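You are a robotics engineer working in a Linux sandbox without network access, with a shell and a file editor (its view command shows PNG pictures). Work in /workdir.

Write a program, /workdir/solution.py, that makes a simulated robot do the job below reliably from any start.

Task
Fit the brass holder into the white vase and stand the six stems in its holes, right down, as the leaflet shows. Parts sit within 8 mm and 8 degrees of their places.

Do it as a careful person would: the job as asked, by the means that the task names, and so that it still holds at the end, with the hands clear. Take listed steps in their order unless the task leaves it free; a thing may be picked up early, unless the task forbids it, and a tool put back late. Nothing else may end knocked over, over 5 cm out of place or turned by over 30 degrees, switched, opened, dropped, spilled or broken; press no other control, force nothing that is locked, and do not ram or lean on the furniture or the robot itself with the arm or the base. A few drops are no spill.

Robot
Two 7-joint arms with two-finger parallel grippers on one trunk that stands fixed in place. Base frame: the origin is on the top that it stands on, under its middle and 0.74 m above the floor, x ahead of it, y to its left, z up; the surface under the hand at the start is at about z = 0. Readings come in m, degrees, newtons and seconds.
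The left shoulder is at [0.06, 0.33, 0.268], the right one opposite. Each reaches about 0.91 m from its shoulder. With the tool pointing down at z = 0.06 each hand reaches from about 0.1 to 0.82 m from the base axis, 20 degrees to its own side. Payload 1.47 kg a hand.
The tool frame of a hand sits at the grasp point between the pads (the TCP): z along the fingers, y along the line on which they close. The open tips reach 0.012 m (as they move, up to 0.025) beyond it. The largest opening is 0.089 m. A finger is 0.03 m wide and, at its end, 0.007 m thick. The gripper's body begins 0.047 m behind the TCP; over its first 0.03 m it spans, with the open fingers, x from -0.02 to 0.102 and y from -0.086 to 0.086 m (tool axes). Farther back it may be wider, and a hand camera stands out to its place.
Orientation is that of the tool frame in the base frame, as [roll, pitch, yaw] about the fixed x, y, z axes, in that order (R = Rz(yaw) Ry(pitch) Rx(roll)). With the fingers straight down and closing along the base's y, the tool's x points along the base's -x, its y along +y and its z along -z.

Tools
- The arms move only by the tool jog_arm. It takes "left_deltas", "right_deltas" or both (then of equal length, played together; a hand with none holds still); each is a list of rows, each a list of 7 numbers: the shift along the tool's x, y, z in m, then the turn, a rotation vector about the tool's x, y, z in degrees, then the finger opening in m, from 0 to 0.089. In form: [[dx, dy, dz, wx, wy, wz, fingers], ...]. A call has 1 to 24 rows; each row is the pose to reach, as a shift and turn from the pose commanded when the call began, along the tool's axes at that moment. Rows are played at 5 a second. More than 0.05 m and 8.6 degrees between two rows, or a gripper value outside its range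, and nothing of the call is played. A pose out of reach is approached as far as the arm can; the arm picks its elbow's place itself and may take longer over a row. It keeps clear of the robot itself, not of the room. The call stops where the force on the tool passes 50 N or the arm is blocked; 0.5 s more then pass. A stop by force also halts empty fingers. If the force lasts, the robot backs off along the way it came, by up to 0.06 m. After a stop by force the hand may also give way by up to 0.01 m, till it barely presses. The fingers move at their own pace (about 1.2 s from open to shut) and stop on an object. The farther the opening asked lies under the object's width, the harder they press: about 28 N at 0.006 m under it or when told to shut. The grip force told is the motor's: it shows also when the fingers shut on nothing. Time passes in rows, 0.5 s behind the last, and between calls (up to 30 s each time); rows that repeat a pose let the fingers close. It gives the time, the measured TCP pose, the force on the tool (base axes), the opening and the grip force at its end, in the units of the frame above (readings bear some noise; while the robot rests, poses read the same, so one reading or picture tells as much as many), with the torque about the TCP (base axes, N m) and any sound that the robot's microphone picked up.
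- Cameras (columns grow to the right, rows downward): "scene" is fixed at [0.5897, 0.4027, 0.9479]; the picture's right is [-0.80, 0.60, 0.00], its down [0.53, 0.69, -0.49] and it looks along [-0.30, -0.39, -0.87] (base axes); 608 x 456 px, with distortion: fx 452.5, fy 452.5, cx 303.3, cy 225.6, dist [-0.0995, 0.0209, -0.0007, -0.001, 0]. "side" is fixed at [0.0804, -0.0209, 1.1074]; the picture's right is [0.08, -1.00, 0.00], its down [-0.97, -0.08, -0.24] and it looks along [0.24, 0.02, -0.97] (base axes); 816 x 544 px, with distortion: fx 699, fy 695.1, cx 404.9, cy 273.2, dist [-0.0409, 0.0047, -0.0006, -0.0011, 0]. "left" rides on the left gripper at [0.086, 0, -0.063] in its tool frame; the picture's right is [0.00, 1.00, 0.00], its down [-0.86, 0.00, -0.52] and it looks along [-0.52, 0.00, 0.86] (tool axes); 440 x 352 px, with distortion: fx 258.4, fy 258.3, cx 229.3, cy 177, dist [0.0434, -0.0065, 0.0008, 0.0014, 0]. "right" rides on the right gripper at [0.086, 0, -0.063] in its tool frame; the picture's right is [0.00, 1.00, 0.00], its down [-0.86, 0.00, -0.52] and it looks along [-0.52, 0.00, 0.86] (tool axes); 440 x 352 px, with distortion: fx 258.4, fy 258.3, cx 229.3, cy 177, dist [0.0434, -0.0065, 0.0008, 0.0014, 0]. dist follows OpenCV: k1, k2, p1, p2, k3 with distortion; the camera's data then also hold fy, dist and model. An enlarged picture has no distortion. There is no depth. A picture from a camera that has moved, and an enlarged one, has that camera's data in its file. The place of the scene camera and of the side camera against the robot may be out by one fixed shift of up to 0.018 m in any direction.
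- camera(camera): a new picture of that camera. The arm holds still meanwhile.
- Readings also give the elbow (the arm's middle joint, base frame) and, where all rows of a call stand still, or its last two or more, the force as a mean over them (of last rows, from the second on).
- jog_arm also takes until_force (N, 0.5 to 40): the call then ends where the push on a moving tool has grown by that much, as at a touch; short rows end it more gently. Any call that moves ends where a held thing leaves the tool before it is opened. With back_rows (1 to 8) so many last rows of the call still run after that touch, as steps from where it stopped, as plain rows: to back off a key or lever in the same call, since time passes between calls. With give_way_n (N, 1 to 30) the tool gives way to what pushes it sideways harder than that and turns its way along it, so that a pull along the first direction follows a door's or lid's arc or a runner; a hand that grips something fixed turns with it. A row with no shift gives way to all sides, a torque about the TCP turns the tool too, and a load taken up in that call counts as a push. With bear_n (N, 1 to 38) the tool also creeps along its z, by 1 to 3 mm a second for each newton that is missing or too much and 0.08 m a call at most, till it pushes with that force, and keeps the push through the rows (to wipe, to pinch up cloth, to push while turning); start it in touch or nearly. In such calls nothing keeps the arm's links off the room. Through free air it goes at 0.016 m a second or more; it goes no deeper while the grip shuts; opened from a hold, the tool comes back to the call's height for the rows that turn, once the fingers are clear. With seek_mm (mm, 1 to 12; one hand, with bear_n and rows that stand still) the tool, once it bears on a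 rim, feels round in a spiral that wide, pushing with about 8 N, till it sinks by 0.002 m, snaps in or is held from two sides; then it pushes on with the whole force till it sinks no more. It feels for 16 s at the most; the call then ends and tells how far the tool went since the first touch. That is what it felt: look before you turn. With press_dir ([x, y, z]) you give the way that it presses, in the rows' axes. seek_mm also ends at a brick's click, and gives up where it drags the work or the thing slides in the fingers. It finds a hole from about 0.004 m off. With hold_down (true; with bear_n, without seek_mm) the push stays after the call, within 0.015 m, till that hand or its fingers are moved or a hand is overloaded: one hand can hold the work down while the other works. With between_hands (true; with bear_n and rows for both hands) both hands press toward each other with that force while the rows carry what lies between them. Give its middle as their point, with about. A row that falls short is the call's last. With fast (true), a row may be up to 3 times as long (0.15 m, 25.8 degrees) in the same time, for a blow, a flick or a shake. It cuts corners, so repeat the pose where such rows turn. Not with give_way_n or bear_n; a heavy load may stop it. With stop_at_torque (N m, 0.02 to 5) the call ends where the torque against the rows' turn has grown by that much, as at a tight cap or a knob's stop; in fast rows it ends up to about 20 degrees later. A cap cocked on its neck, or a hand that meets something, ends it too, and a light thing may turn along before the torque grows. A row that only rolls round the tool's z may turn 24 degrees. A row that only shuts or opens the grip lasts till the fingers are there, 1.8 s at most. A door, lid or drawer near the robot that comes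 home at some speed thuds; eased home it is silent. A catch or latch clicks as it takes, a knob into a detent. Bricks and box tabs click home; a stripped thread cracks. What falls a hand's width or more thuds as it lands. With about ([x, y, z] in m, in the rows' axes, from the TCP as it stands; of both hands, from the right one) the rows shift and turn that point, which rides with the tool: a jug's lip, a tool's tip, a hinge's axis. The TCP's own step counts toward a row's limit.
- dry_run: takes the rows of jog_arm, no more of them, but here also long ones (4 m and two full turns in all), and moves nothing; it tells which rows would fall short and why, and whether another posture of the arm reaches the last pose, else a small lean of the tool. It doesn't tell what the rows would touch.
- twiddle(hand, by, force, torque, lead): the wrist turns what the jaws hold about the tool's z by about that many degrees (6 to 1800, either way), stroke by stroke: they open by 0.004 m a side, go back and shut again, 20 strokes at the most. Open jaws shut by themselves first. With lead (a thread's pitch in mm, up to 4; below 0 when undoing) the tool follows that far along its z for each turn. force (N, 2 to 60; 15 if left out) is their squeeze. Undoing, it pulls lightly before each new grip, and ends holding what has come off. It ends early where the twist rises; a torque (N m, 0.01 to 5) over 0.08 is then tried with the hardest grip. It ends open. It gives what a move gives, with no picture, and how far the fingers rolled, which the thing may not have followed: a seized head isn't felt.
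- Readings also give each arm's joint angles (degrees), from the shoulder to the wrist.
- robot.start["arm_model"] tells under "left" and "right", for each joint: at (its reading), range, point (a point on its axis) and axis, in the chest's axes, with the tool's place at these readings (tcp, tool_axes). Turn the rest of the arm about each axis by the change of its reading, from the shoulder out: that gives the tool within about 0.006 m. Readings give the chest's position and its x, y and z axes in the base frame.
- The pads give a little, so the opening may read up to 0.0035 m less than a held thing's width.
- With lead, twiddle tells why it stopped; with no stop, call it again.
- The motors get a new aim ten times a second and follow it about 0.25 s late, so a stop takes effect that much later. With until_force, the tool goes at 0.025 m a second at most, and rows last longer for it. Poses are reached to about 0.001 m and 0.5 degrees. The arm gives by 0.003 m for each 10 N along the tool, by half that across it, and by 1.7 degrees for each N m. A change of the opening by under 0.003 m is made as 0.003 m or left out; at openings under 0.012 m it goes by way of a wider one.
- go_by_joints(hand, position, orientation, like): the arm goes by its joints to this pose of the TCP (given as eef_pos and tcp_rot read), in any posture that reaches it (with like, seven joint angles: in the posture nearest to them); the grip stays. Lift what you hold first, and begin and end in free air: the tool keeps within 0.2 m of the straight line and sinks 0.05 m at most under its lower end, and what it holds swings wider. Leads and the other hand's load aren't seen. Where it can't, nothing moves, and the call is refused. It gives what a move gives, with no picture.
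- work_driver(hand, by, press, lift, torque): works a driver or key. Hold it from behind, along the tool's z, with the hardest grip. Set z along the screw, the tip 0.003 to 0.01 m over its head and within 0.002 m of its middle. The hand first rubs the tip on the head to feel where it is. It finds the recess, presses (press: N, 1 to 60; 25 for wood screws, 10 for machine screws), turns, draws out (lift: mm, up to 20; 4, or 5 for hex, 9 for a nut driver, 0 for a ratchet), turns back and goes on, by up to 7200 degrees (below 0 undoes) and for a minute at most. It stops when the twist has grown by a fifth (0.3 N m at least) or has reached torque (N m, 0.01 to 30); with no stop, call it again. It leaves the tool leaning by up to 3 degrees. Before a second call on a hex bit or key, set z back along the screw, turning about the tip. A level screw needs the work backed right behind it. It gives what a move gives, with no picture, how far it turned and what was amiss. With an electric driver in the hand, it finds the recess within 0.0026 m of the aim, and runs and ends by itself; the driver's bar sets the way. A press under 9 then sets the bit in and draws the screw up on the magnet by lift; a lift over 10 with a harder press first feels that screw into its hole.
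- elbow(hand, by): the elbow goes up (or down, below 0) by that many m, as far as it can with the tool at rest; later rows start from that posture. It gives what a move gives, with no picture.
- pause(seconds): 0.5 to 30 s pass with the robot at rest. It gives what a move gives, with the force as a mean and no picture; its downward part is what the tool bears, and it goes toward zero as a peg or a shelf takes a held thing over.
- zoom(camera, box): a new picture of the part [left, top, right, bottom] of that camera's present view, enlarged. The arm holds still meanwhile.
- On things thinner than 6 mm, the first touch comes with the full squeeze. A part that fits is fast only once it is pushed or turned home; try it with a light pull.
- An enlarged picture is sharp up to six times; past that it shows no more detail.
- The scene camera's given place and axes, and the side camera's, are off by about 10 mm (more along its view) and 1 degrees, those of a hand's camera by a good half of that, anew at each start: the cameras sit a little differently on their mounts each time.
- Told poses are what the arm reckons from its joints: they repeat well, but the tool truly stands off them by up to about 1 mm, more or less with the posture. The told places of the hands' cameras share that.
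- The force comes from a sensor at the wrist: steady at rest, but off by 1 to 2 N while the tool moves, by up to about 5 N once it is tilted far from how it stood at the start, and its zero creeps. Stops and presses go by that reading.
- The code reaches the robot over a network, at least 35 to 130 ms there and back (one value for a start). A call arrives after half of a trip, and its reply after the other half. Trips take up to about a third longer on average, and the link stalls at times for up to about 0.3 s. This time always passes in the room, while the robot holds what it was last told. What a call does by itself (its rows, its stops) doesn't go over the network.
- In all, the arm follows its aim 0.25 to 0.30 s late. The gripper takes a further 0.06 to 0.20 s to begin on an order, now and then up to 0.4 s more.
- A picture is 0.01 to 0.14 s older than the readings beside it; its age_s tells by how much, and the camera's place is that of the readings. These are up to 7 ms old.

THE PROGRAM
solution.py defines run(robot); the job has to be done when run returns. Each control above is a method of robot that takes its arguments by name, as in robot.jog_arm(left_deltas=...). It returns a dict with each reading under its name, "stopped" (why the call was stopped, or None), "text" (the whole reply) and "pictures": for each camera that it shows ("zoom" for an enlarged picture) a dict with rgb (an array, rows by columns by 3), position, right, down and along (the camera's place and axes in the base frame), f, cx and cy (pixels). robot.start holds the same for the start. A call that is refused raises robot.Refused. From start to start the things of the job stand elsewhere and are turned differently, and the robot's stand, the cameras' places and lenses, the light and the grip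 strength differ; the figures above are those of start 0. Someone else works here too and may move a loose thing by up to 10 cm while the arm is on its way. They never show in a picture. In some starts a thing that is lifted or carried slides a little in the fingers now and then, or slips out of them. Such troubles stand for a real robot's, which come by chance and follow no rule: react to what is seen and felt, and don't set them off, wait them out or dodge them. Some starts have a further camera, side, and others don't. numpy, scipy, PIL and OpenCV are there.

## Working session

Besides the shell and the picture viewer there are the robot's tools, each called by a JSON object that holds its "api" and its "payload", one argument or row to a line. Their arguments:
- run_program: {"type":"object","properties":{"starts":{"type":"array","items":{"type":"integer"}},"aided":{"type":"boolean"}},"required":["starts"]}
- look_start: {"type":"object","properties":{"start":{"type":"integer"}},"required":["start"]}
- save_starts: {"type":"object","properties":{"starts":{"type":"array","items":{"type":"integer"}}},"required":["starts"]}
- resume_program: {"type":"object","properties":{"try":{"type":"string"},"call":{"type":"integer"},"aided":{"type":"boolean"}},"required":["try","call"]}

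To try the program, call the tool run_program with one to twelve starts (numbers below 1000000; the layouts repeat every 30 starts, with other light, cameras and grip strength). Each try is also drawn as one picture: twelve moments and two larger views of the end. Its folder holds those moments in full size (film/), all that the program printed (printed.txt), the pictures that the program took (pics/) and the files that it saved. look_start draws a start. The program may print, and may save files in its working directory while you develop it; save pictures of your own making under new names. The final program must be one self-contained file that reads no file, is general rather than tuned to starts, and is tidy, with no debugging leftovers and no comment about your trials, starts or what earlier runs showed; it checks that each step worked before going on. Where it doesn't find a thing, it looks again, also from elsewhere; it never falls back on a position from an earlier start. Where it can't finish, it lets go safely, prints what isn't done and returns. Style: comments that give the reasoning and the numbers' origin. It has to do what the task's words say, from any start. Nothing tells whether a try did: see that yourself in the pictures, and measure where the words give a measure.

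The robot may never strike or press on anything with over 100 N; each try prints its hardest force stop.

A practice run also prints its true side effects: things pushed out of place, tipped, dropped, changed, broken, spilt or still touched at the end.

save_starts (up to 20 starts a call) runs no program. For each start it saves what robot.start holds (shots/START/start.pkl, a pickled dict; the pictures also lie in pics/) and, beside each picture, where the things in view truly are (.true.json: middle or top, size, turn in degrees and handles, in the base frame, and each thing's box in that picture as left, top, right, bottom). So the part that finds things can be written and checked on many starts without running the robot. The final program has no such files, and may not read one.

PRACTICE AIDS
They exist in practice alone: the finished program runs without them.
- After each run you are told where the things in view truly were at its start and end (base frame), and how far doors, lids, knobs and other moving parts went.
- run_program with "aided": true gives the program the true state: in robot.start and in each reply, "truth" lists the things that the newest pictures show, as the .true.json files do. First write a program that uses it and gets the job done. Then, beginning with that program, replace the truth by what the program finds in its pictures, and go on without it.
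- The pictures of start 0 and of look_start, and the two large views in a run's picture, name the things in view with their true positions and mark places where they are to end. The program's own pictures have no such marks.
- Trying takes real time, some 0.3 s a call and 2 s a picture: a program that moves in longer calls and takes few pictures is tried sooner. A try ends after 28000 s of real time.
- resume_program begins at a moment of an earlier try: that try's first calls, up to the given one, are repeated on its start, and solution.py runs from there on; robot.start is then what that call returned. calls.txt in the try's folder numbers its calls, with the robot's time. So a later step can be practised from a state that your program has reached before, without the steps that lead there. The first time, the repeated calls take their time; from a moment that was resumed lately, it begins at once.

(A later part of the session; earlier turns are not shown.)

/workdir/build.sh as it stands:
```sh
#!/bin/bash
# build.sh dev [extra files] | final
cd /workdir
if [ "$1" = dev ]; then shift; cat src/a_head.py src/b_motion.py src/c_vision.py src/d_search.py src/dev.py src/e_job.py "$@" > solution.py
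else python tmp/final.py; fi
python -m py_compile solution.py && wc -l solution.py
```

{"api": "run_program", "payload": {
  "starts": [193,194,195,196,197,198,199,200,201,202,203,204]
}}

```text
start 193: the program ran to its end; ended at 314 s after 236 calls; force stops 0; side effects: none; picture: runs/030_start193/film.png
truly, at the start (base frame, m): white vase middle [0.37, -0.182, 0.043], turned 33.0 degrees; brass stem holder middle [0.309, -0.544, 0.032], turned -12.0 degrees; yellow drumstick flower middle [0.291, 0.252, 0.036], turned -81.0 degrees; long eucalyptus sprig middle [0.333, 0.192, 0.036], turned -81.0 degrees; short eucalyptus sprig middle [0.313, 0.108, 0.036], turned -81.0 degrees; yellow drumstick flower middle [0.323, 0.044, 0.036], turned -81.0 degrees; long eucalyptus sprig middle [0.364, -0.343, 0.036], turned -90.0 degrees; short eucalyptus sprig middle [0.332, -0.428, 0.036], turned -90.0 degrees; vase parts board middle [0.339, 0.158, 0.02], turned -81.0 degrees; vase leaflet middle [0.642, -0.147, 0.133], turned -88.0 degrees; vase fittings board middle [0.365, -0.443, 0.02], turned -90.0 degrees
truly, at the end (base frame, m): white vase middle [0.37, -0.182, 0.043], turned 33.0 degrees; brass stem holder middle [0.371, -0.182, 0.076], turned 33.0 degrees; yellow drumstick flower middle [0.32, -0.216, 0.156], turned -145.0 degrees; long eucalyptus sprig middle [0.348, -0.198, 0.193], turned -118.0 degrees; short eucalyptus sprig middle [0.291, -0.236, 0.147], turned 15.0 degrees; yellow drumstick flower middle [0.422, -0.149, 0.156], turned -143.0 degrees; long eucalyptus sprig middle [0.394, -0.167, 0.193], turned 51.0 degrees; short eucalyptus sprig middle [0.451, -0.129, 0.147], turned 15.0 degrees; vase fittings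 board middle [0.365, -0.443, 0.02], turned -90.0 degrees
Trouble: the left hand was stopped: it fell short.
The holder is in the vase and the six stems stand in it.

start 194: the program ran to its end; ended at 269 s after 207 calls; force stops 0; side effects: none; picture: runs/030_start194/film.png
truly, at the start (base frame, m): white vase middle [0.404, -0.081, 0.043], turned 166.0 degrees; brass stem holder middle [0.294, -0.503, 0.032], turned 175.0 degrees; yellow drumstick flower middle [0.322, 0.343, 0.036], turned -99.0 degrees; long eucalyptus sprig middle [0.344, 0.274, 0.036], turned -99.0 degrees; short eucalyptus sprig middle [0.299, 0.2, 0.036], turned -99.0 degrees; yellow drumstick flower middle [0.29, 0.136, 0.036], turned -99.0 degrees; long eucalyptus sprig middle [0.32, -0.313, 0.036], turned -97.0 degrees; short eucalyptus sprig middle [0.277, -0.393, 0.036], turned -97.0 degrees; vase leaflet middle [0.65, -0.064, 0.133], turned -89.0 degrees; vase parts board middle [0.339, 0.239, 0.02], turned -99.0 degrees; vase fittings board middle [0.308, -0.412, 0.02], turned -97.0 degrees
truly, at the end (base frame, m): white vase middle [0.403, -0.081, 0.043], turned 166.0 degrees; brass stem holder middle [0.403, -0.081, 0.076], turned 166.0 degrees; yellow drumstick flower middle [0.344, -0.066, 0.156], turned 165.0 degrees; long eucalyptus sprig middle [0.375, -0.076, 0.193], turned -161.0 degrees; short eucalyptus sprig middle [0.31, -0.057, 0.147], turned 178.0 degrees; yellow drumstick flower middle [0.461, -0.098, 0.156], turned 178.0 degrees; long eucalyptus sprig middle [0.428, -0.092, 0.193], turned -171.0 degrees; short eucalyptus sprig middle [0.496, -0.104, 0.147], turned 3.0 degrees; vase fittings board middle [0.308, -0.412,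 0.02], turned -97.0 degrees
The holder is in the vase and the six stems stand in it.

start 195: the program ran to its end; ended at 381 s after 293 calls; force stops 0; side effects: none; picture: runs/030_start195/film.png
truly, at the start (base frame, m): white vase middle [0.371, -0.099, 0.043], turned -82.0 degrees; brass stem holder middle [0.315, -0.475, 0.032], turned -29.0 degrees; yellow drumstick flower middle [0.308, 0.338, 0.036], turned -86.0 degrees; long eucalyptus sprig middle [0.345, 0.276, 0.036], turned -86.0 degrees; short eucalyptus sprig middle [0.318, 0.193, 0.036], turned -86.0 degrees; yellow drumstick flower middle [0.323, 0.129, 0.036], turned -86.0 degrees; long eucalyptus sprig middle [0.343, -0.293, 0.036], turned -103.0 degrees; short eucalyptus sprig middle [0.292, -0.369, 0.036], turned -103.0 degrees; vase parts board middle [0.348, 0.241, 0.02], turned -86.0 degrees; vase leaflet middle [0.614, -0.167, 0.133], turned -90.0 degrees; vase fittings board middle [0.321, -0.391, 0.02], turned -103.0 degrees
truly, at the end (base frame, m): white vase middle [0.372, -0.1, 0.043], turned -82.0 degrees; brass stem holder middle [0.371, -0.101, 0.076], turned 98.0 degrees; yellow drumstick flower middle [0.364, -0.04, 0.156], turned 111.0 degrees; long eucalyptus sprig middle [0.369, -0.073, 0.193], turned 116.0 degrees; short eucalyptus sprig middle [0.359, -0.005, 0.147], turned 112.0 degrees; yellow drumstick flower middle [0.38, -0.161, 0.156], turned 98.0 degrees; long eucalyptus sprig middle [0.376, -0.128, 0.193], turned 54.0 degrees; short eucalyptus sprig middle [0.386, -0.196, 0.147], turned 111.0 degrees; vase fittings board middle [0.321, -0.391, 0.02], turned -103.0 degrees
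Trouble: the holder is not between the fingers.
Trouble: the left fingers closed to 0.0000 m, not to 0.0044 m.
Trouble: the left arm has no free way.
The holder is in the vase and the six stems stand in it.

start 196: the program ran to its end; ended at 293 s after 222 calls; force stops 0; side effects: none; picture: runs/030_start196/film.png
truly, at the start (base frame, m): white vase middle [0.362, -0.097, 0.043], turned -2.0 degrees; brass stem holder middle [0.337, -0.576, 0.03], turned 46.0 degrees; yellow drumstick flower middle [0.306, 0.265, 0.036], turned -81.0 degrees; long eucalyptus sprig middle [0.348, 0.206, 0.036], turned -81.0 degrees; short eucalyptus sprig middle [0.328, 0.122, 0.036], turned -81.0 degrees; yellow drumstick flower middle [0.338, 0.058, 0.036], turned -81.0 degrees; long eucalyptus sprig middle [0.354, -0.323, 0.036], turned -84.0 degrees; short eucalyptus sprig middle [0.331, -0.411, 0.036], turned -84.0 degrees; vase parts board middle [0.354, 0.171, 0.02], turned -81.0 degrees; vase leaflet middle [0.644, -0.084, 0.133], turned -89.0 degrees; vase fittings board middle [0.365, -0.422, 0.02], turned -84.0 degrees
truly, at the end (base frame, m): white vase middle [0.361, -0.098, 0.043], turned -2.0 degrees; brass stem holder middle [0.361, -0.098, 0.076], turned 179.0 degrees; yellow drumstick flower middle [0.422, -0.099, 0.156], turned 145.0 degrees; long eucalyptus sprig middle [0.389, -0.099, 0.193], turned 166.0 degrees; short eucalyptus sprig middle [0.457, -0.1, 0.147], turned 157.0 degrees; yellow drumstick flower middle [0.3, -0.096, 0.156], turned -132.0 degrees; long eucalyptus sprig middle [0.334, -0.098, 0.193], turned -164.0 degrees; short eucalyptus sprig middle [0.265, -0.096, 0.147], turned 164.0 degrees; vase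 fittings board middle [0.365, -0.422, 0.02], turned -84.0 degrees
Trouble: the holder is not between the fingers.
The holder is in the vase and the six stems stand in it.

start 197: the program ran to its end; ended at 267 s after 190 calls; force stops 0; side effects: none; picture: runs/030_start197/film.png
truly, at the start (base frame, m): white vase middle [0.348, -0.08, 0.043], turned -19.0 degrees; brass stem holder middle [0.337, -0.507, 0.032], turned 28.0 degrees; yellow drumstick flower middle [0.286, 0.27, 0.036], turned -73.0 degrees; long eucalyptus sprig middle [0.335, 0.218, 0.036], turned -73.0 degrees; short eucalyptus sprig middle [0.328, 0.132, 0.036], turned -73.0 degrees; yellow drumstick flower middle [0.347, 0.069, 0.036], turned -73.0 degrees; long eucalyptus sprig middle [0.364, -0.311, 0.036], turned -91.0 degrees; short eucalyptus sprig middle [0.331, -0.395, 0.036], turned -91.0 degrees; vase parts board middle [0.346, 0.184, 0.02], turned -73.0 degrees; vase leaflet middle [0.649, -0.093, 0.133], turned -90.0 degrees; vase fittings board middle [0.363, -0.411, 0.02], turned -91.0 degrees
truly, at the end (base frame, m): white vase middle [0.349, -0.08, 0.043], turned -19.0 degrees; brass stem holder middle [0.349, -0.08, 0.076], turned -18.0 degrees; yellow drumstick flower middle [0.408, -0.098, 0.156], turned 128.0 degrees; long eucalyptus sprig middle [0.324, -0.07, 0.193], turned 161.0 degrees; short eucalyptus sprig middle [0.441, -0.11, 0.147], turned 160.0 degrees; yellow drumstick flower middle [0.292, -0.06, 0.156], turned 158.0 degrees; long eucalyptus sprig middle [0.375, -0.09, 0.193], turned -179.0 degrees; short eucalyptus sprig middle [0.258, -0.05, 0.147], turned 145.0 degrees; vase fittings board middle [0.363, -0.411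, 0.02], turned -91.0 degrees
The holder is in the vase and the six stems stand in it.

start 198: the program ran to its end; ended at 245 s after 193 calls; force stops 0; side effects: none; picture: runs/030_start198/film.png
truly, at the start (base frame, m): white vase middle [0.339, -0.128, 0.043], turned -115.0 degrees; brass stem holder middle [0.305, -0.54, 0.032], turned 116.0 degrees; yellow drumstick flower middle [0.246, 0.286, 0.036], turned -75.0 degrees; long eucalyptus sprig middle [0.294, 0.231, 0.036], turned -75.0 degrees; short eucalyptus sprig middle [0.282, 0.145, 0.036], turned -75.0 degrees; yellow drumstick flower middle [0.299, 0.082, 0.036], turned -75.0 degrees; long eucalyptus sprig middle [0.334, -0.313, 0.036], turned -80.0 degrees; short eucalyptus sprig middle [0.317, -0.403, 0.036], turned -80.0 degrees; vase parts board middle [0.303, 0.197, 0.02], turned -75.0 degrees; vase fittings board middle [0.352, -0.412, 0.02], turned -80.0 degrees; vase leaflet middle [0.643, -0.11, 0.133], turned -90.0 degrees
truly, at the end (base frame, m): white vase middle [0.338, -0.127, 0.043], turned -116.0 degrees; brass stem holder middle [0.338, -0.127, 0.076], turned 64.0 degrees; yellow drumstick flower middle [0.365, -0.072, 0.156], turned -113.0 degrees; long eucalyptus sprig middle [0.326, -0.152, 0.193], turned -115.0 degrees; short eucalyptus sprig middle [0.381, -0.041, 0.147], turned -166.0 degrees; yellow drumstick flower middle [0.312, -0.182, 0.156], turned 68.0 degrees; long eucalyptus sprig middle [0.35, -0.102, 0.193], turned 67.0 degrees; short eucalyptus sprig middle [0.297, -0.214, 0.147], turned 50.0 degrees; vase fittings board middle [0.352, -0.412, 0.02], turned -80.0 degrees
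The holder is in the vase and the six stems stand in it.

start 199: the program ran to its end; ended at 510 s after 303 calls; force stops 0; side effects: none; picture: runs/030_start199/film.png
truly, at the start (base frame, m): white vase middle [0.318, -0.196, 0.043], turned 167.0 degrees; brass stem holder middle [0.356, -0.606, 0.031], turned 134.0 degrees; yellow drumstick flower middle [0.27, 0.221, 0.036], turned -82.0 degrees; long eucalyptus sprig middle [0.311, 0.161, 0.036], turned -82.0 degrees; short eucalyptus sprig middle [0.289, 0.077, 0.036], turned -82.0 degrees; yellow drumstick flower middle [0.299, 0.013, 0.036], turned -82.0 degrees; long eucalyptus sprig middle [0.363, -0.357, 0.036], turned -99.0 degrees; short eucalyptus sprig middle [0.317, -0.436, 0.036], turned -99.0 degrees; vase fittings board middle [0.347, -0.456, 0.02], turned -99.0 degrees; vase parts board middle [0.316, 0.126, 0.02], turned -82.0 degrees; vase leaflet middle [0.65, -0.16, 0.133], turned -89.0 degrees
truly, at the end (base frame, m): white vase middle [0.32, -0.196, 0.043], turned 167.0 degrees; brass stem holder middle [0.319, -0.195, 0.076], turned -13.0 degrees; yellow drumstick flower middle [0.27, 0.221, 0.036], turned -82.0 degrees; long eucalyptus sprig middle [0.347, -0.198, 0.193], turned 161.0 degrees; short eucalyptus sprig middle [0.226, -0.173, 0.147], turned 169.0 degrees; yellow drumstick flower middle [0.379, -0.207, 0.156], turned 169.0 degrees; long eucalyptus sprig middle [0.292, -0.188, 0.193], turned 166.0 degrees; short eucalyptus sprig middle [0.413, -0.216, 0.147], turned 177.0 degrees; vase fittings board middle [0.347, -0.456, 0.02], turned -99.0 degrees
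Trouble: the last look shows that hole 2 has no flower stem.
Trouble: no hand reaches the flower stem.
Trouble: no hand reaches the flower stem.
Trouble: no hand reaches the flower stem.
Trouble: no hand reaches the flower stem.
Not done: hole 2 has no flower stem.

start 200: the program ran to its end; ended at 251 s after 185 calls; force stops 0; side effects: none; picture: runs/030_start200/film.png
truly, at the start (base frame, m): white vase middle [0.394, -0.162, 0.043], turned -45.0 degrees; brass stem holder middle [0.397, -0.499, 0.032], turned 18.0 degrees; yellow drumstick flower middle [0.276, 0.262, 0.036], turned -73.0 degrees; long eucalyptus sprig middle [0.326, 0.209, 0.036], turned -73.0 degrees; short eucalyptus sprig middle [0.318, 0.123, 0.036], turned -73.0 degrees; yellow drumstick flower middle [0.337, 0.061, 0.036], turned -73.0 degrees; long eucalyptus sprig middle [0.325, -0.313, 0.036], turned -87.0 degrees; short eucalyptus sprig middle [0.296, -0.4, 0.036], turned -87.0 degrees; vase parts board middle [0.336, 0.176, 0.02], turned -73.0 degrees; vase leaflet middle [0.64, -0.109, 0.133], turned -88.0 degrees; vase fittings board middle [0.33, -0.413, 0.02], turned -87.0 degrees
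truly, at the end (base frame, m): white vase middle [0.396, -0.163, 0.043], turned -45.0 degrees; brass stem holder middle [0.396, -0.162, 0.076], turned -45.0 degrees; yellow drumstick flower middle [0.354, -0.117, 0.156], turned 122.0 degrees; long eucalyptus sprig middle [0.377, -0.141, 0.193], turned 137.0 degrees; short eucalyptus sprig middle [0.328, -0.094, 0.147], turned 137.0 degrees; yellow drumstick flower middle [0.44, -0.204, 0.156], turned -42.0 degrees; long eucalyptus sprig middle [0.416, -0.181, 0.193], turned -12.0 degrees; short eucalyptus sprig middle [0.464, -0.229, 0.147], turned -45.0 degrees; vase fittings board middle [0.33, -0.413, 0.02], turned -87.0 degrees
The holder is in the vase and the six stems stand in it.

start 201: the program ran to its end; ended at 281 s after 214 calls; force stops 0; side effects: none; picture: runs/030_start201/film.png
truly, at the start (base frame, m): white vase middle [0.393, -0.152, 0.043], turned 44.0 degrees; brass stem holder middle [0.297, -0.491, 0.032], turned 166.0 degrees; yellow drumstick flower middle [0.294, 0.277, 0.036], turned -88.0 degrees; long eucalyptus sprig middle [0.328, 0.214, 0.036], turned -88.0 degrees; short eucalyptus sprig middle [0.299, 0.132, 0.036], turned -88.0 degrees; yellow drumstick flower middle [0.302, 0.067, 0.036], turned -88.0 degrees; long eucalyptus sprig middle [0.342, -0.305, 0.036], turned -83.0 degrees; short eucalyptus sprig middle [0.32, -0.394, 0.036], turned -83.0 degrees; vase parts board middle [0.33, 0.179, 0.02], turned -88.0 degrees; vase leaflet middle [0.642, -0.026, 0.133], turned -89.0 degrees; vase fittings board middle [0.354, -0.404, 0.02], turned -83.0 degrees
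truly, at the end (base frame, m): white vase middle [0.393, -0.149, 0.043], turned 44.0 degrees; brass stem holder middle [0.393, -0.149, 0.076], turned 44.0 degrees; yellow drumstick flower middle [0.348, -0.19, 0.156], turned -135.0 degrees; long eucalyptus sprig middle [0.372, -0.167, 0.193], turned -147.0 degrees; short eucalyptus sprig middle [0.464, -0.084, 0.147], turned -135.0 degrees; yellow drumstick flower middle [0.436, -0.106, 0.156], turned -128.0 degrees; long eucalyptus sprig middle [0.416, -0.133, 0.193], turned -111.0 degrees; short eucalyptus sprig middle [0.324, -0.216, 0.147], turned 63.0 degrees; vase fittings board middle [0.354, -0.405, 0.02], turned -83.0 degrees
The holder is in the vase and the six stems stand in it.

start 202: the program ran to its end; ended at 329 s after 240 calls; force stops 0; side effects: none; picture: runs/030_start202/film.png
truly, at the start (base frame, m): white vase middle [0.329, -0.124, 0.043], turned 131.0 degrees; brass stem holder middle [0.301, -0.51, 0.032], turned 124.0 degrees; yellow drumstick flower middle [0.306, 0.353, 0.036], turned -103.0 degrees; long eucalyptus sprig middle [0.322, 0.283, 0.036], turned -103.0 degrees; short eucalyptus sprig middle [0.273, 0.212, 0.036], turned -103.0 degrees; yellow drumstick flower middle [0.258, 0.149, 0.036], turned -103.0 degrees; long eucalyptus sprig middle [0.345, -0.304, 0.036], turned -101.0 degrees; short eucalyptus sprig middle [0.297, -0.381, 0.036], turned -101.0 degrees; vase parts board middle [0.315, 0.248, 0.02], turned -103.0 degrees; vase leaflet middle [0.638, -0.107, 0.133], turned -91.0 degrees; vase fittings board middle [0.326, -0.402, 0.02], turned -101.0 degrees
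truly, at the end (base frame, m): white vase middle [0.328, -0.124, 0.043], turned 131.0 degrees; brass stem holder middle [0.328, -0.125, 0.076], turned 131.0 degrees; yellow drumstick flower middle [0.288, -0.079, 0.156], turned 136.0 degrees; long eucalyptus sprig middle [0.309, -0.105, 0.193], turned 161.0 degrees; short eucalyptus sprig middle [0.265, -0.052, 0.147], turned 125.0 degrees; yellow drumstick flower middle [0.368, -0.171, 0.156], turned 130.0 degrees; long eucalyptus sprig middle [0.348, -0.144, 0.193], turned -2.0 degrees; short eucalyptus sprig middle [0.391, -0.198, 0.147], turned -12.0 degrees; vase fittings board middle [0.326, -0.402, 0.02], turned -101.0 degrees
Trouble: what the right hand held has slipped out.
Trouble: what the right hand held has slipped out.
The holder is in the vase and the six stems stand in it.

start 203: the program ran to its end; ended at 281 s after 206 calls; force stops 0; side effects: none; picture: runs/030_start203/film.png
truly, at the start (base frame, m): white vase middle [0.401, -0.144, 0.043], turned -9.0 degrees; brass stem holder middle [0.328, -0.561, 0.032], turned 20.0 degrees; yellow drumstick flower middle [0.289, 0.282, 0.036], turned -85.0 degrees; long eucalyptus sprig middle [0.327, 0.22, 0.036], turned -85.0 degrees; short eucalyptus sprig middle [0.301, 0.137, 0.036], turned -85.0 degrees; yellow drumstick flower middle [0.306, 0.072, 0.036], turned -85.0 degrees; long eucalyptus sprig middle [0.356, -0.33, 0.036], turned -89.0 degrees; short eucalyptus sprig middle [0.326, -0.415, 0.036], turned -89.0 degrees; vase parts board middle [0.33, 0.185, 0.02], turned -85.0 degrees; vase leaflet middle [0.646, -0.057, 0.133], turned -92.0 degrees; vase fittings board middle [0.359, -0.43, 0.02],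 turned -89.0 degrees
truly, at the end (base frame, m): white vase middle [0.402, -0.143, 0.043], turned -9.0 degrees; brass stem holder middle [0.402, -0.143, 0.076], turned -9.0 degrees; yellow drumstick flower middle [0.463, -0.151, 0.156], turned 158.0 degrees; long eucalyptus sprig middle [0.375, -0.137, 0.193], turned -157.0 degrees; short eucalyptus sprig middle [0.497, -0.158, 0.147], turned 171.0 degrees; yellow drumstick flower middle [0.342, -0.133, 0.156], turned 175.0 degrees; long eucalyptus sprig middle [0.429, -0.147, 0.193], turned 7.0 degrees; short eucalyptus sprig middle [0.307, -0.127, 0.147], turned 174.0 degrees; vase fittings board middle [0.359, -0.43, 0.02], turned -89.0 degrees
The holder is in the vase and the six stems stand in it.

start 204: the program ran to its end; ended at 278 s after 204 calls; force stops 0; side effects: none; picture: runs/030_start204/film.png
truly, at the start (base frame, m): white vase middle [0.432, -0.155, 0.043], turned -178.0 degrees; brass stem holder middle [0.384, -0.534, 0.032], turned 171.0 degrees; yellow drumstick flower middle [0.337, 0.295, 0.036], turned -96.0 degrees; long eucalyptus sprig middle [0.361, 0.227, 0.036], turned -96.0 degrees; short eucalyptus sprig middle [0.32, 0.151, 0.036], turned -96.0 degrees; yellow drumstick flower middle [0.314, 0.086, 0.036], turned -96.0 degrees; long eucalyptus sprig middle [0.34, -0.379, 0.036], turned -93.0 degrees; short eucalyptus sprig middle [0.303, -0.462, 0.036], turned -93.0 degrees; vase parts board middle [0.358, 0.192, 0.02], turned -96.0 degrees; vase leaflet middle [0.646, -0.145, 0.133], turned -91.0 degrees
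truly, at the end (base frame, m): white vase middle [0.431, -0.156, 0.043], turned -177.0 degrees; brass stem holder middle [0.431, -0.155, 0.076], turned -177.0 degrees; yellow drumstick flower middle [0.492, -0.153, 0.156], turned 179.0 degrees; long eucalyptus sprig middle [0.459, -0.154, 0.193], turned 151.0 degrees; short eucalyptus sprig middle [0.527, -0.151, 0.147], turned -144.0 degrees; yellow drumstick flower middle [0.37, -0.159, 0.156], turned -171.0 degrees; long eucalyptus sprig middle [0.404, -0.16, 0.193], turned 170.0 degrees; short eucalyptus sprig middle [0.335, -0.159, 0.147], turned 165.0 degrees; vase fittings board middle [0.335, -0.478, 0.02], turned -93.0 degrees
The holder is in the vase and the six stems stand in it.
```

View /workdir/runs/030_start199/film.png

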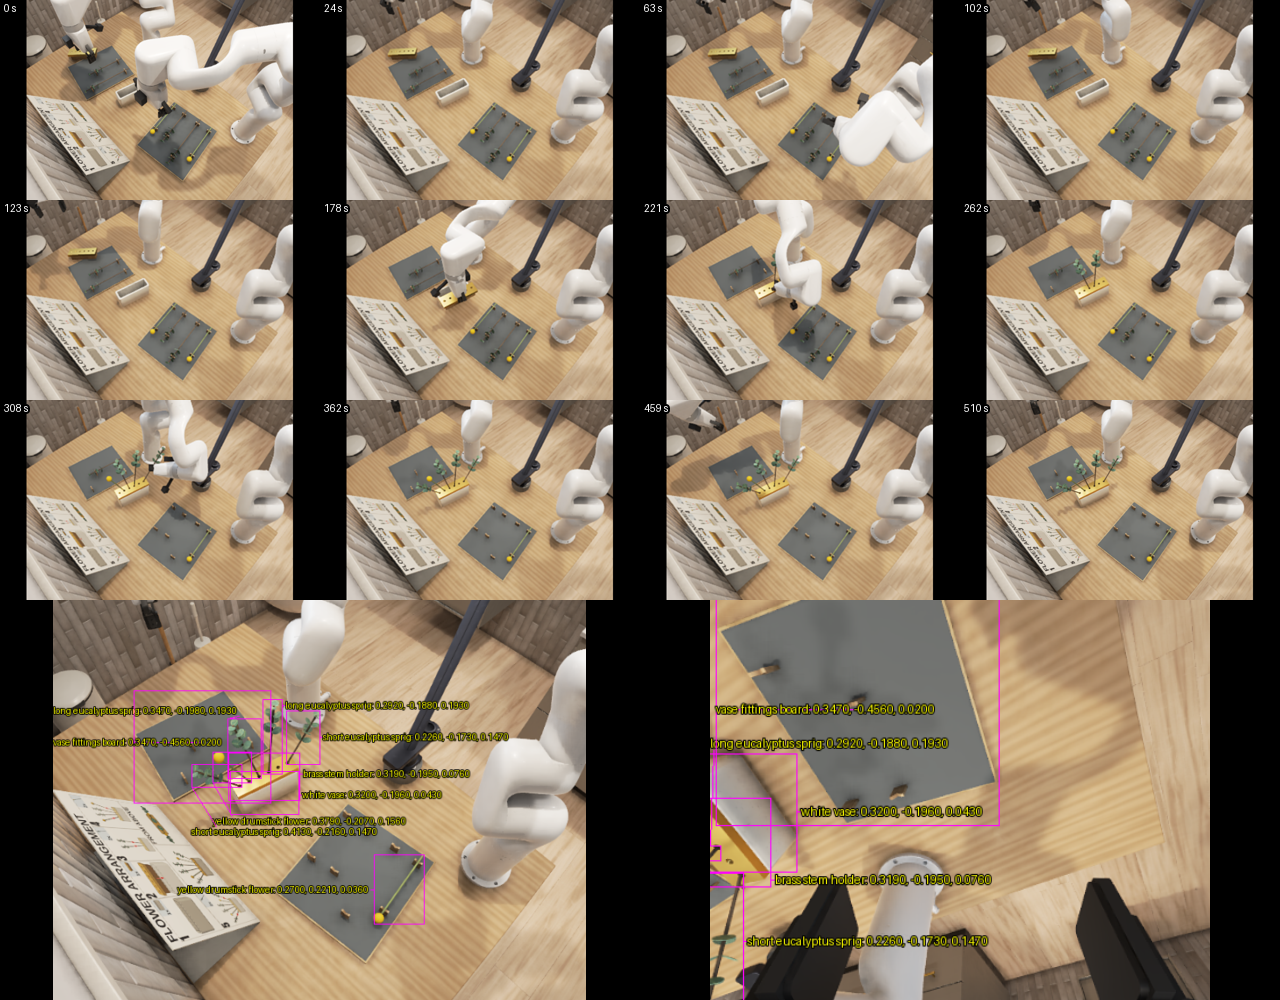

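```bash
cd /workdir && cat src/dev.py; cat tmp/sum.py; grep -n "DEV" src/*.py | cut -c1-220; ls tmp | tr '\n' ' '
```

```text
import pickle as _pickle
np.set_printoptions(suppress=True, linewidth=200)
def log(*a):
    with open('log.txt', 'a') as f: print(*a, file=f)
class Recorder:
    """Development only: keeps every reply (without its pixels) with the number of the call."""
    def __init__(s, robot):
        s.robot, s.start, s.Refused, s.n, s.calls, s.tag = robot, robot.start, robot.Refused, 0, [], None
        s.keep('start', {}, robot.start)
    def keep(s, name, kw, r):
        r = dict(r)
        r['pictures'] = {k: {a: b for a, b in p.items() if a != 'rgb'} for k, p in r.get('pictures', {}).items()}
        s.calls.append(dict(n=s.n, name=name, kw=kw, reply=r, tag=s.tag))
    def save(s):
        _pickle.dump(s.calls, open('record.pkl', 'wb'))
    def __getattr__(s, name):
        def call(**kw):
            s.n += 1
            r = getattr(s.robot, name)(**kw)
            s.keep(name, kw, r)
            return r
        return call
def why(arm, q, close=None, tips=None, other=None):
    T, links = arm.chain.links(q); links = links[0]; out = []
    body, tp = carried(T[0], BODY), carried(T[0], arm.tips() if tips is None else tips)
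    for pre, B in (('L', links), ('B', body), ('T', tp)):
        for i, b in enumerate(B):
            b = b[None]
            out.append((round(float(gaps(b, arm.other.balls(other))), 3), pre + str(i), 'other'))
            if pre == 'L' and i < 2: continue
            if pre != 'L': out.append((round(float(gaps(b, links[:7])) + 0.02, 3), pre + str(i), 'self'))
            elif i >= 7: out.append((round(float(gaps(b, links[:2])) + 0.02, 3), pre + str(i), 'self'))
            for n, t in arm.room.things.items():
                if not (pre == 'T' and close and n in close): out.append((round(float(gaps(b, t)), 3), pre + str(i), n))
            r = Room(); r.leaflet = arm.room.leaflet; r.things = {0: np.array([[9, 9, 9, 0.]])}
            out.append((round(float(r.gap(b, -1)), 3), pre + str(i), 'leaflet'))
            r.leaflet = None
            out.append((round(float(r.gap(b, 0.055 if close is None or pre == 'L' else 0.015 if pre == 'B' else -1)), 3), pre + str(i), 'floor'))
            r.boxes = arm.room.boxes
            if not (pre == 'T' and close and 'vase' in close): out.append((round(float(r.gap(b, -1)), 3), pre + str(i), 'box'))
    return sorted(out, key=lambda o: o[0])[:3]
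STATS = []
def six(T): return np.r_[T[:3, 3] * 1000, Rotation.from_matrix(T[:3, :3]).as_rotvec(degrees=True)].round(1)
import sys,glob,re,numpy as np
np.set_printoptions(suppress=True,precision=2,linewidth=200)
S={}
def nums(l): return [float(x) for x in re.findall(r'-?\d+\.?\d*(?:e-?\d+)?',l)]
for r in sorted(r for g in sys.argv[1:] for r in glob.glob('runs/'+g)):
    L=open(r+'/log.txt').read().splitlines(); out=[]
    for l in L:
        t=l.split()[0] if l.strip() else ''
        n=nums(l)
        if t=='TROUBLE': out.append(l[:150])
        if t=='DEPTH':
            if abs(n[-1])>3: out.append(l)
            else: S.setdefault('DEPTH',[]).append(n[-3:])
        if t in('HELD',) and (n[0]<0.8 or max(map(abs,n[1:]))>2): out.append(l)
        if t in('HFIT','VFIT','HOLE','SEAT','INHAND','STALK','FOOT','LAST'): S.setdefault(t,[]).append(n)
        if t=='STANDS': S.setdefault('STANDS+' if n[1]>0.08 else 'STANDS-',[]).append(n[1:])
        if t=='INSPECT': S.setdefault(t,[]).append(n[:7])
        if t=='SEATED': S.setdefault(t,[]).append([n[0],n[3]])
        if t=='STEM': S.setdefault(t,[]).append(n[:1]+n[1:4]+[n[7]*1000,n[8]])
        if 'REFUSED' in l: out.append('REFUSED')
        if ' jog t' in l and 'stopped' in l and 'changed by as much' not in l: out.append(l[l.index('stopped'):][:100])
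        if ' swing t' in l and 'stopped' in l: out.append('swing '+l[l.index('stopped'):][:100])
    print(r[5:],'surveys',sum(l.startswith('SURVEY') for l in L),'|',' ; '.join(out)[:900])
for t,v in S.items():
    v=np.array([x for x in v if len(x)==len(v[0])]); print(t,len(v),'min',v.min(0),'max',v.max(0),'sd',v.std(0))
src/b_motion.py:245:            log(self.side, "REFUSED", np.degrees(self.joints).round(), np.degrees(q).round())  # DEV
src/b_motion.py:248:        log(self.side, "swing t", reply["t"], np.degrees(q).round(), "dq", np.degrees(self.joints - q).round(), reply["stopped"])  # DEV
src/b_motion.py:275:                log(self.side, "travel choice", way, "cost", round(cost, 2), "of", len(found))  # DEV
src/b_motion.py:306:            log(self.side, "jog t", reply["t"], self.tool[:3, 3].round(4), "err", ((self.tool[:3, 3] - goal[:3, 3]) * 1000).round(1), "f", reply[self.side + "_contact_force"], "m", reply[self.side + "
src/c_vision.py:225:    STATS[:] = least,  # DEV
src/c_vision.py:245:    STATS[:] = along[k], np.mean(stalk, 0)[k:].mean()  # DEV
src/d_search.py:141:        STATS[:] = score, strength[far].mean() / max(score, 0.01), min(leaves), green - red, np.percentile(strength[near], 20)  # DEV
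src/e_job.py:32:        self.robot.tag = "finger_open"  # DEV
src/e_job.py:39:        log("MOUNT", self.side, support, six(T))  # DEV
src/e_job.py:277:            log("TIPPED", six(T), round(support, 2), six(H), np.degrees(np.arcsin(H[2, 2])).round())  # DEV
src/e_job.py:326:            self.robot.tag = "survey"  # DEV
src/e_job.py:347:            log("SURVEY", None if holder is None else six(holder), None if vase is None else six(vase), [(s.kind, six(s.pose)[:3]) for s in self.lying])  # DEV
src/e_job.py:360:        log("STANDS", k, np.round(contrast, 2))  # DEV
src/e_job.py:372:        self.robot.tag = "inspect"  # DEV
src/e_job.py:375:        log("INSPECT", hand.side, round(support, 2), six(inverse(self.holder) @ H), six(H))  # DEV
src/e_job.py:411:        log("RIGHTING", room[best].round(3), six(way[2]))  # DEV
src/e_job.py:430:        self.robot.tag = "holder_look"  # DEV
src/e_job.py:435:        log("HFIT", support, six(inverse(self.holder) @ H))  # DEV
src/e_job.py:442:        self.robot.tag = "holder_last"  # DEV
src/e_job.py:444:        log("LAST", round(support, 2), six(inverse(grasp) @ H @ inverse(inverse(way[2]) @ self.holder)))  # DEV
src/e_job.py:456:        self.robot.tag = "holder_held"  # DEV
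src/e_job.py:459:        log("HELD", round(support, 2), six(inverse(hand.tool @ hand.held) @ H))  # DEV
src/e_job.py:490:        log("SEAT", six(inverse(seat) @ H))  # DEV
src/e_job.py:503:            log("VFIT", round(support, 2), six(inverse(self.vase) @ V))  # DEV
src/e_job.py:549:        log("PLAN", kind, [(round(s[0], 1), s[1].side, s[3], s[4]) for s in best])  # DEV
src/e_job.py:561:            self.robot.tag = "stem_look"  # DEV
src/e_job.py:566:            log("STALK", np.round(STATS, 2))  # DEV
src/e_job.py:572:            log("STEM", stem.kind, np.round(STATS, 2), six(inverse(stem.pose) @ S), "z", S[2, 3].round(4), "pitch", np.degrees(S[2, 2]).round(2), S[:3, 3].round(4), S[:3, 2].round(4))  # DEV
src/e_job.py:589:        self.robot.tag = "stem_held"  # DEV
src/e_job.py:596:        log("INHAND", np.round(STATS, 2), six(inverse(hand.tool @ hand.held) @ back(S, 0.012)))  # DEV
src/e_job.py:598:        log("FOOT", np.round(STATS, 4))  # DEV
src/e_job.py:607:        log("HOLE", round(support, 2), six(inverse(self.holder) @ H))  # DEV
src/e_job.py:618:        self.robot.tag = "hole_pre"  # DEV
src/e_job.py:626:        log("DEPTH", k, ((foot + HOLES[k][2] * UP) * 1000).round(1))  # DEV
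src/e_job.py:634:        self.robot.tag = "hole_look"  # DEV
src/e_job.py:635:        log("SIDE", side)  # DEV
src/e_job.py:661:        self.robot.tag = "hole_out"  # DEV
src/e_job.py:687:            log("TROUBLE", trouble)  # DEV
src/e_job.py:712:    robot = Recorder(robot)  # DEV
src/e_job.py:715:    robot.save()  # DEV
a.png a.txt aided_old.py b.txt cache_010_start62.pkl cache_010_start64.pkl cache_010_start65.pkl cache_010_start66.pkl cache_010_start68.pkl cache_010_start69.pkl cache_011_start70.pkl cache_011_start71.pkl cache_011_start72.pkl cache_011_start73.pkl cache_011_start74.pkl cache_011_start75.pkl cache_011_start76.pkl cache_011_start77.pkl cache_011_start78.pkl cache_011_start79.pkl cache_011_start80.pkl cache_011_start81.pkl cache_014_start76.pkl cache_014_start79.pkl cache_015_start100.pkl cache_015_start101.pkl cache_015_start102.pkl cache_015_start103.pkl cache_015_start104.pkl cache_015_start105.pkl cache_015_start106.pkl cache_015_start107.pkl cache_015_start108.pkl cache_015_start109.pkl cache_015_start110.pkl cache_015_start111.pkl cache_016_start102.pkl cache_016_start104.pkl cache_016_start107.pkl cache_017_start112.pkl cache_017_start113.pkl cache_017_start114.pkl cache_017_start115.pkl cache_018_start114.pkl cache_018_start116.pkl cache_018_start117.pkl cache_018_start118.pkl cache_018_start119.pkl cache_018_start120.pkl cache_018_start121.pkl cache_018_start122.pkl cache_018_start123.pkl cache_018_start124.pkl cache_018_start125.pkl cache_018_start126.pkl cache_019_start127.pkl cache_019_start128.pkl cache_019_start129.pkl cache_019_start130.pkl cache_019_start131.pkl cache_019_start132.pkl cache_019_start133.pkl cache_019_start134.pkl cache_019_start135.pkl cache_019_start136.pkl cache_019_start137.pkl cache_019_start138.pkl cache_020_start139.pkl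 cache_020_start140.pkl cache_020_start141.pkl cache_020_start142.pkl cache_020_start143.pkl cache_020_start161.pkl cache_021_start144.pkl cache_021_start145.pkl cache_021_start146.pkl cache_021_start147.pkl cache_021_start148.pkl cache_021_start149.pkl cache_021_start150.pkl cache_021_start151.pkl cache_021_start152.pkl cache_021_start153.pkl cache_021_start154.pkl cache_021_start155.pkl cache_022_start300.pkl cache_022_start301.pkl cache_022_start302.pkl cache_022_start303.pkl cache_022_start304.pkl cache_022_start305.pkl cache_022_start307.pkl cache_022_start308.pkl cache_022_start309.pkl cache_024_start302.pkl cache_024_start314.pkl cache_024_start315.pkl cache_024_start316.pkl cache_025_start313.pkl cache_025_start316.pkl dist.sh exp.py ext.py feet.pkl final.py final_v1.py fing.npy fing.py kin.py leaf.py ls.py m.py m1.png m2.png mock.py mont.py o.png o0.png o0.txt o1.txt o2.txt o3.png o5.png o6.png overlay.py p1.txt p2.txt plan.py rec.py s1.pkl s2.pkl s3.pkl side.pkl sum.py summ.py t1.py t10.py t11.py t12.py t13.py t2.py t20.py t21.py t22.py t23.py t24.py t25.py t26.py t27.py t3.py t30.py t31.py t32.py t33.py t34.py t35.py t36.py t37.py t38.py t39.py t4.py t40.py t41.py t42.py t43.py t44.py t45.py t5.py t6.py t7.py t8.py t9.py tri.py v.png vis.py 
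```

```bash
cd /workdir && ./build.sh dev && cat tmp/rec.py && sed -n 1,40p tmp/t45.py; ls runs/030_start199/pics | head -40 | tr '\n' ' '
```

```text
1563 solution.py
import pickle,glob,cv2,numpy as np,os
def load(run):
    """list of shots: dict(tag, side, pic, tool, opening, truth, file)"""
    from scipy.spatial.transform import Rotation
    calls=pickle.load(open(f'runs/{run}/record.pkl','rb'))
    files=sorted(f for f in glob.glob(f'runs/{run}/pics/*.png') if not os.path.basename(f).startswith('000_'))
    out=[]; state={}; k=0
    for c in calls:
        r=c['reply']
        for s in ('left','right'):
            if s+'_eef_pos' in r:
                T=np.eye(4); T[:3,3]=r[s+'_eef_pos']; T[:3,:3]=Rotation.from_euler('xyz',r[s+'_tcp_rot'],degrees=True).as_matrix()
                state[s]=(T,r[s+'_opening'])
        for name,p in r['pictures'].items():
            if c['name']=='start': f=f'runs/{run}/pics/000_{name}.png'; side=name
            else: f=files[k]; k+=1; side=c['kw']['camera']
            out.append(Shot(tag=c['tag'] or c['name'],side=side,meta=p,file=f,n=c['n'],truth=r.get('truth'),tool=state.get(side,(None,))[0],opening=state.get(side,(0,0))[1],run=run))
    return out
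class Shot:
    def __init__(s,**k): s.__dict__.update(k)
    @property
    def pic(s): return dict(s.meta,rgb=cv2.imread(s.file)[...,::-1].copy())
    def thing(s,n): 
        t=[t for t in s.truth or [] if n in t['name']]; return t[0] if t else None
exec(open('tmp/vis.py').read())
SP=[0.004,0.006,0.006,0.12,0.04,0.06]
for run in sys.argv[1:]:
    S=cached(run); sv=[s for s in S if s.tag=='survey' and s.thing('holder') and s.thing('holder').get('tilt',0)>40]
    t=sv[0].thing('holder'); c0=np.array(t['centre']); print(run,c0,t['tilt'])
    sv=[s for s in sv if np.linalg.norm(np.array(s.thing('holder')['centre'])-c0)<0.003 and V(s).shows(c0)]
    for s in sv[:9]:
        v=V(s); o=[]
        for T in tipped_guesses(v):
            if np.linalg.norm(T[:3,3]-c0)>0.1: continue
            U,sup=fit([v],tipped_outline,T,SP); e=np.linalg.norm(apply(U,(0,0,-0.023))-c0); o.append((round(sup,2),int(e*1000)))
        print('  ',v.eye.round(2),[round(x[1],2) for x in holder_guesses(v,0.036)][:1],sorted(o,reverse=True)[:4])
000_left.json 000_left.png 000_right.json 000_right.png 000_scene.json 000_scene.png 000_side.json 000_side.png 001_left.json 001_left.png 002_zoom.json 002_zoom.png 003_zoom.json 003_zoom.png 004_right.json 004_right.png 005_zoom.json 005_zoom.png 006_zoom.json 006_zoom.png 010_left.json 010_left.png 012_left.json 012_left.png 016_right.json 016_right.png 018_right.json 018_right.png 020_right.json 020_right.png 024_left.json 024_left.png 026_left.json 026_left.png 033_right.json 033_right.png 035_right.json 035_right.png 037_right.json 037_right.png 
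```

{"api": "run_program", "payload": {
  "starts": [199,195,193,202]
}}

```text
start 199: the program ran to its end; ended at 516 s after 301 calls; force stops 0; side effects: none; picture: runs/031_start199/film.png
truly, at the start (base frame, m): white vase middle [0.318, -0.196, 0.043], turned 167.0 degrees; brass stem holder middle [0.356, -0.606, 0.031], turned 134.0 degrees; yellow drumstick flower middle [0.27, 0.221, 0.036], turned -82.0 degrees; long eucalyptus sprig middle [0.311, 0.161, 0.036], turned -82.0 degrees; short eucalyptus sprig middle [0.289, 0.077, 0.036], turned -82.0 degrees; yellow drumstick flower middle [0.299, 0.013, 0.036], turned -82.0 degrees; long eucalyptus sprig middle [0.363, -0.357, 0.036], turned -99.0 degrees; short eucalyptus sprig middle [0.317, -0.436, 0.036], turned -99.0 degrees; vase fittings board middle [0.347, -0.456, 0.02], turned -99.0 degrees; vase parts board middle [0.316, 0.126, 0.02], turned -82.0 degrees; vase leaflet middle [0.65, -0.16, 0.133], turned -89.0 degrees
truly, at the end (base frame, m): white vase middle [0.32, -0.196, 0.043], turned 167.0 degrees; brass stem holder middle [0.32, -0.196, 0.076], turned -13.0 degrees; yellow drumstick flower middle [0.27, 0.221, 0.036], turned -82.0 degrees; long eucalyptus sprig middle [0.347, -0.203, 0.193], turned 163.0 degrees; short eucalyptus sprig middle [0.414, -0.217, 0.147], turned 173.0 degrees; yellow drumstick flower middle [0.38, -0.209, 0.156], turned 168.0 degrees; long eucalyptus sprig middle [0.294, -0.186, 0.193], turned 171.0 degrees; short eucalyptus sprig middle [0.227, -0.172, 0.147], turned 175.0 degrees; vase fittings board middle [0.347, -0.456, 0.02], turned -99.0 degrees
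Trouble: the last look shows that hole 2 has no flower stem.
Trouble: no hand reaches the flower stem.
Trouble: no hand reaches the flower stem.
Trouble: no hand reaches the flower stem.
Trouble: no hand reaches the flower stem.
Not done: hole 2 has no flower stem.

start 195: the program ran to its end; ended at 318 s after 243 calls; force stops 0; side effects: none; picture: runs/031_start195/film.png
truly, at the start (base frame, m): white vase middle [0.371, -0.099, 0.043], turned -82.0 degrees; brass stem holder middle [0.315, -0.475, 0.032], turned -29.0 degrees; yellow drumstick flower middle [0.308, 0.338, 0.036], turned -86.0 degrees; long eucalyptus sprig middle [0.345, 0.276, 0.036], turned -86.0 degrees; short eucalyptus sprig middle [0.318, 0.193, 0.036], turned -86.0 degrees; yellow drumstick flower middle [0.323, 0.129, 0.036], turned -86.0 degrees; long eucalyptus sprig middle [0.343, -0.293, 0.036], turned -103.0 degrees; short eucalyptus sprig middle [0.292, -0.369, 0.036], turned -103.0 degrees; vase parts board middle [0.348, 0.241, 0.02], turned -86.0 degrees; vase leaflet middle [0.614, -0.167, 0.133], turned -90.0 degrees; vase fittings board middle [0.321, -0.391, 0.02], turned -103.0 degrees
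truly, at the end (base frame, m): white vase middle [0.372, -0.1, 0.043], turned -82.0 degrees; brass stem holder middle [0.371, -0.1, 0.076], turned 98.0 degrees; yellow drumstick flower middle [0.362, -0.04, 0.156], turned -82.0 degrees; long eucalyptus sprig middle [0.367, -0.073, 0.193], turned -139.0 degrees; short eucalyptus sprig middle [0.36, -0.005, 0.147], turned 111.0 degrees; yellow drumstick flower middle [0.381, -0.161, 0.156], turned 102.0 degrees; long eucalyptus sprig middle [0.378, -0.127, 0.193], turned 52.0 degrees; short eucalyptus sprig middle [0.383, -0.196, 0.147], turned 117.0 degrees; vase fittings board middle [0.321, -0.391, 0.02], turned -103.0 degrees
Trouble: the left fingers closed to 0.0000 m, not to 0.0044 m.
The holder is in the vase and the six stems stand in it.

start 193: the program ran to its end; ended at 316 s after 240 calls; force stops 0; side effects: none; picture: runs/031_start193/film.png
truly, at the start (base frame, m): white vase middle [0.37, -0.182, 0.043], turned 33.0 degrees; brass stem holder middle [0.309, -0.544, 0.032], turned -12.0 degrees; yellow drumstick flower middle [0.291, 0.252, 0.036], turned -81.0 degrees; long eucalyptus sprig middle [0.333, 0.192, 0.036], turned -81.0 degrees; short eucalyptus sprig middle [0.313, 0.108, 0.036], turned -81.0 degrees; yellow drumstick flower middle [0.323, 0.044, 0.036], turned -81.0 degrees; long eucalyptus sprig middle [0.364, -0.343, 0.036], turned -90.0 degrees; short eucalyptus sprig middle [0.332, -0.428, 0.036], turned -90.0 degrees; vase parts board middle [0.339, 0.158, 0.02], turned -81.0 degrees; vase leaflet middle [0.642, -0.147, 0.133], turned -88.0 degrees; vase fittings board middle [0.365, -0.443, 0.02], turned -90.0 degrees
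truly, at the end (base frame, m): white vase middle [0.37, -0.183, 0.043], turned 34.0 degrees; brass stem holder middle [0.37, -0.182, 0.076], turned 34.0 degrees; yellow drumstick flower middle [0.32, -0.217, 0.156], turned -145.0 degrees; long eucalyptus sprig middle [0.346, -0.196, 0.193], turned -112.0 degrees; short eucalyptus sprig middle [0.291, -0.236, 0.147], turned 49.0 degrees; yellow drumstick flower middle [0.421, -0.148, 0.156], turned -157.0 degrees; long eucalyptus sprig middle [0.394, -0.168, 0.193], turned 51.0 degrees; short eucalyptus sprig middle [0.45, -0.129, 0.147], turned -143.0 degrees; vase fittings board middle [0.365, -0.443, 0.02], turned -90.0 degrees
Trouble: the left hand was stopped: it fell short.
The holder is in the vase and the six stems stand in it.

start 202: the program ran to its end; ended at 245 s after 189 calls; force stops 0; side effects: none; picture: runs/031_start202/film.png
truly, at the start (base frame, m): white vase middle [0.329, -0.124, 0.043], turned 131.0 degrees; brass stem holder middle [0.301, -0.51, 0.032], turned 124.0 degrees; yellow drumstick flower middle [0.306, 0.353, 0.036], turned -103.0 degrees; long eucalyptus sprig middle [0.322, 0.283, 0.036], turned -103.0 degrees; short eucalyptus sprig middle [0.273, 0.212, 0.036], turned -103.0 degrees; yellow drumstick flower middle [0.258, 0.149, 0.036], turned -103.0 degrees; long eucalyptus sprig middle [0.345, -0.304, 0.036], turned -101.0 degrees; short eucalyptus sprig middle [0.297, -0.381, 0.036], turned -101.0 degrees; vase parts board middle [0.315, 0.248, 0.02], turned -103.0 degrees; vase leaflet middle [0.638, -0.107, 0.133], turned -91.0 degrees; vase fittings board middle [0.326, -0.402, 0.02], turned -101.0 degrees
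truly, at the end (base frame, m): white vase middle [0.328, -0.124, 0.043], turned 131.0 degrees; brass stem holder middle [0.329, -0.124, 0.076], turned 131.0 degrees; yellow drumstick flower middle [0.288, -0.078, 0.156], turned 130.0 degrees; long eucalyptus sprig middle [0.311, -0.102, 0.193], turned 124.0 degrees; short eucalyptus sprig middle [0.391, -0.197, 0.147], turned 143.0 degrees; yellow drumstick flower middle [0.368, -0.17, 0.156], turned 128.0 degrees; long eucalyptus sprig middle [0.348, -0.144, 0.193], turned 127.0 degrees; short eucalyptus sprig middle [0.267, -0.05, 0.147], turned 140.0 degrees; vase fittings board middle [0.326, -0.402, 0.02], turned -101.0 degrees
The holder is in the vase and the six stems stand in it.
```

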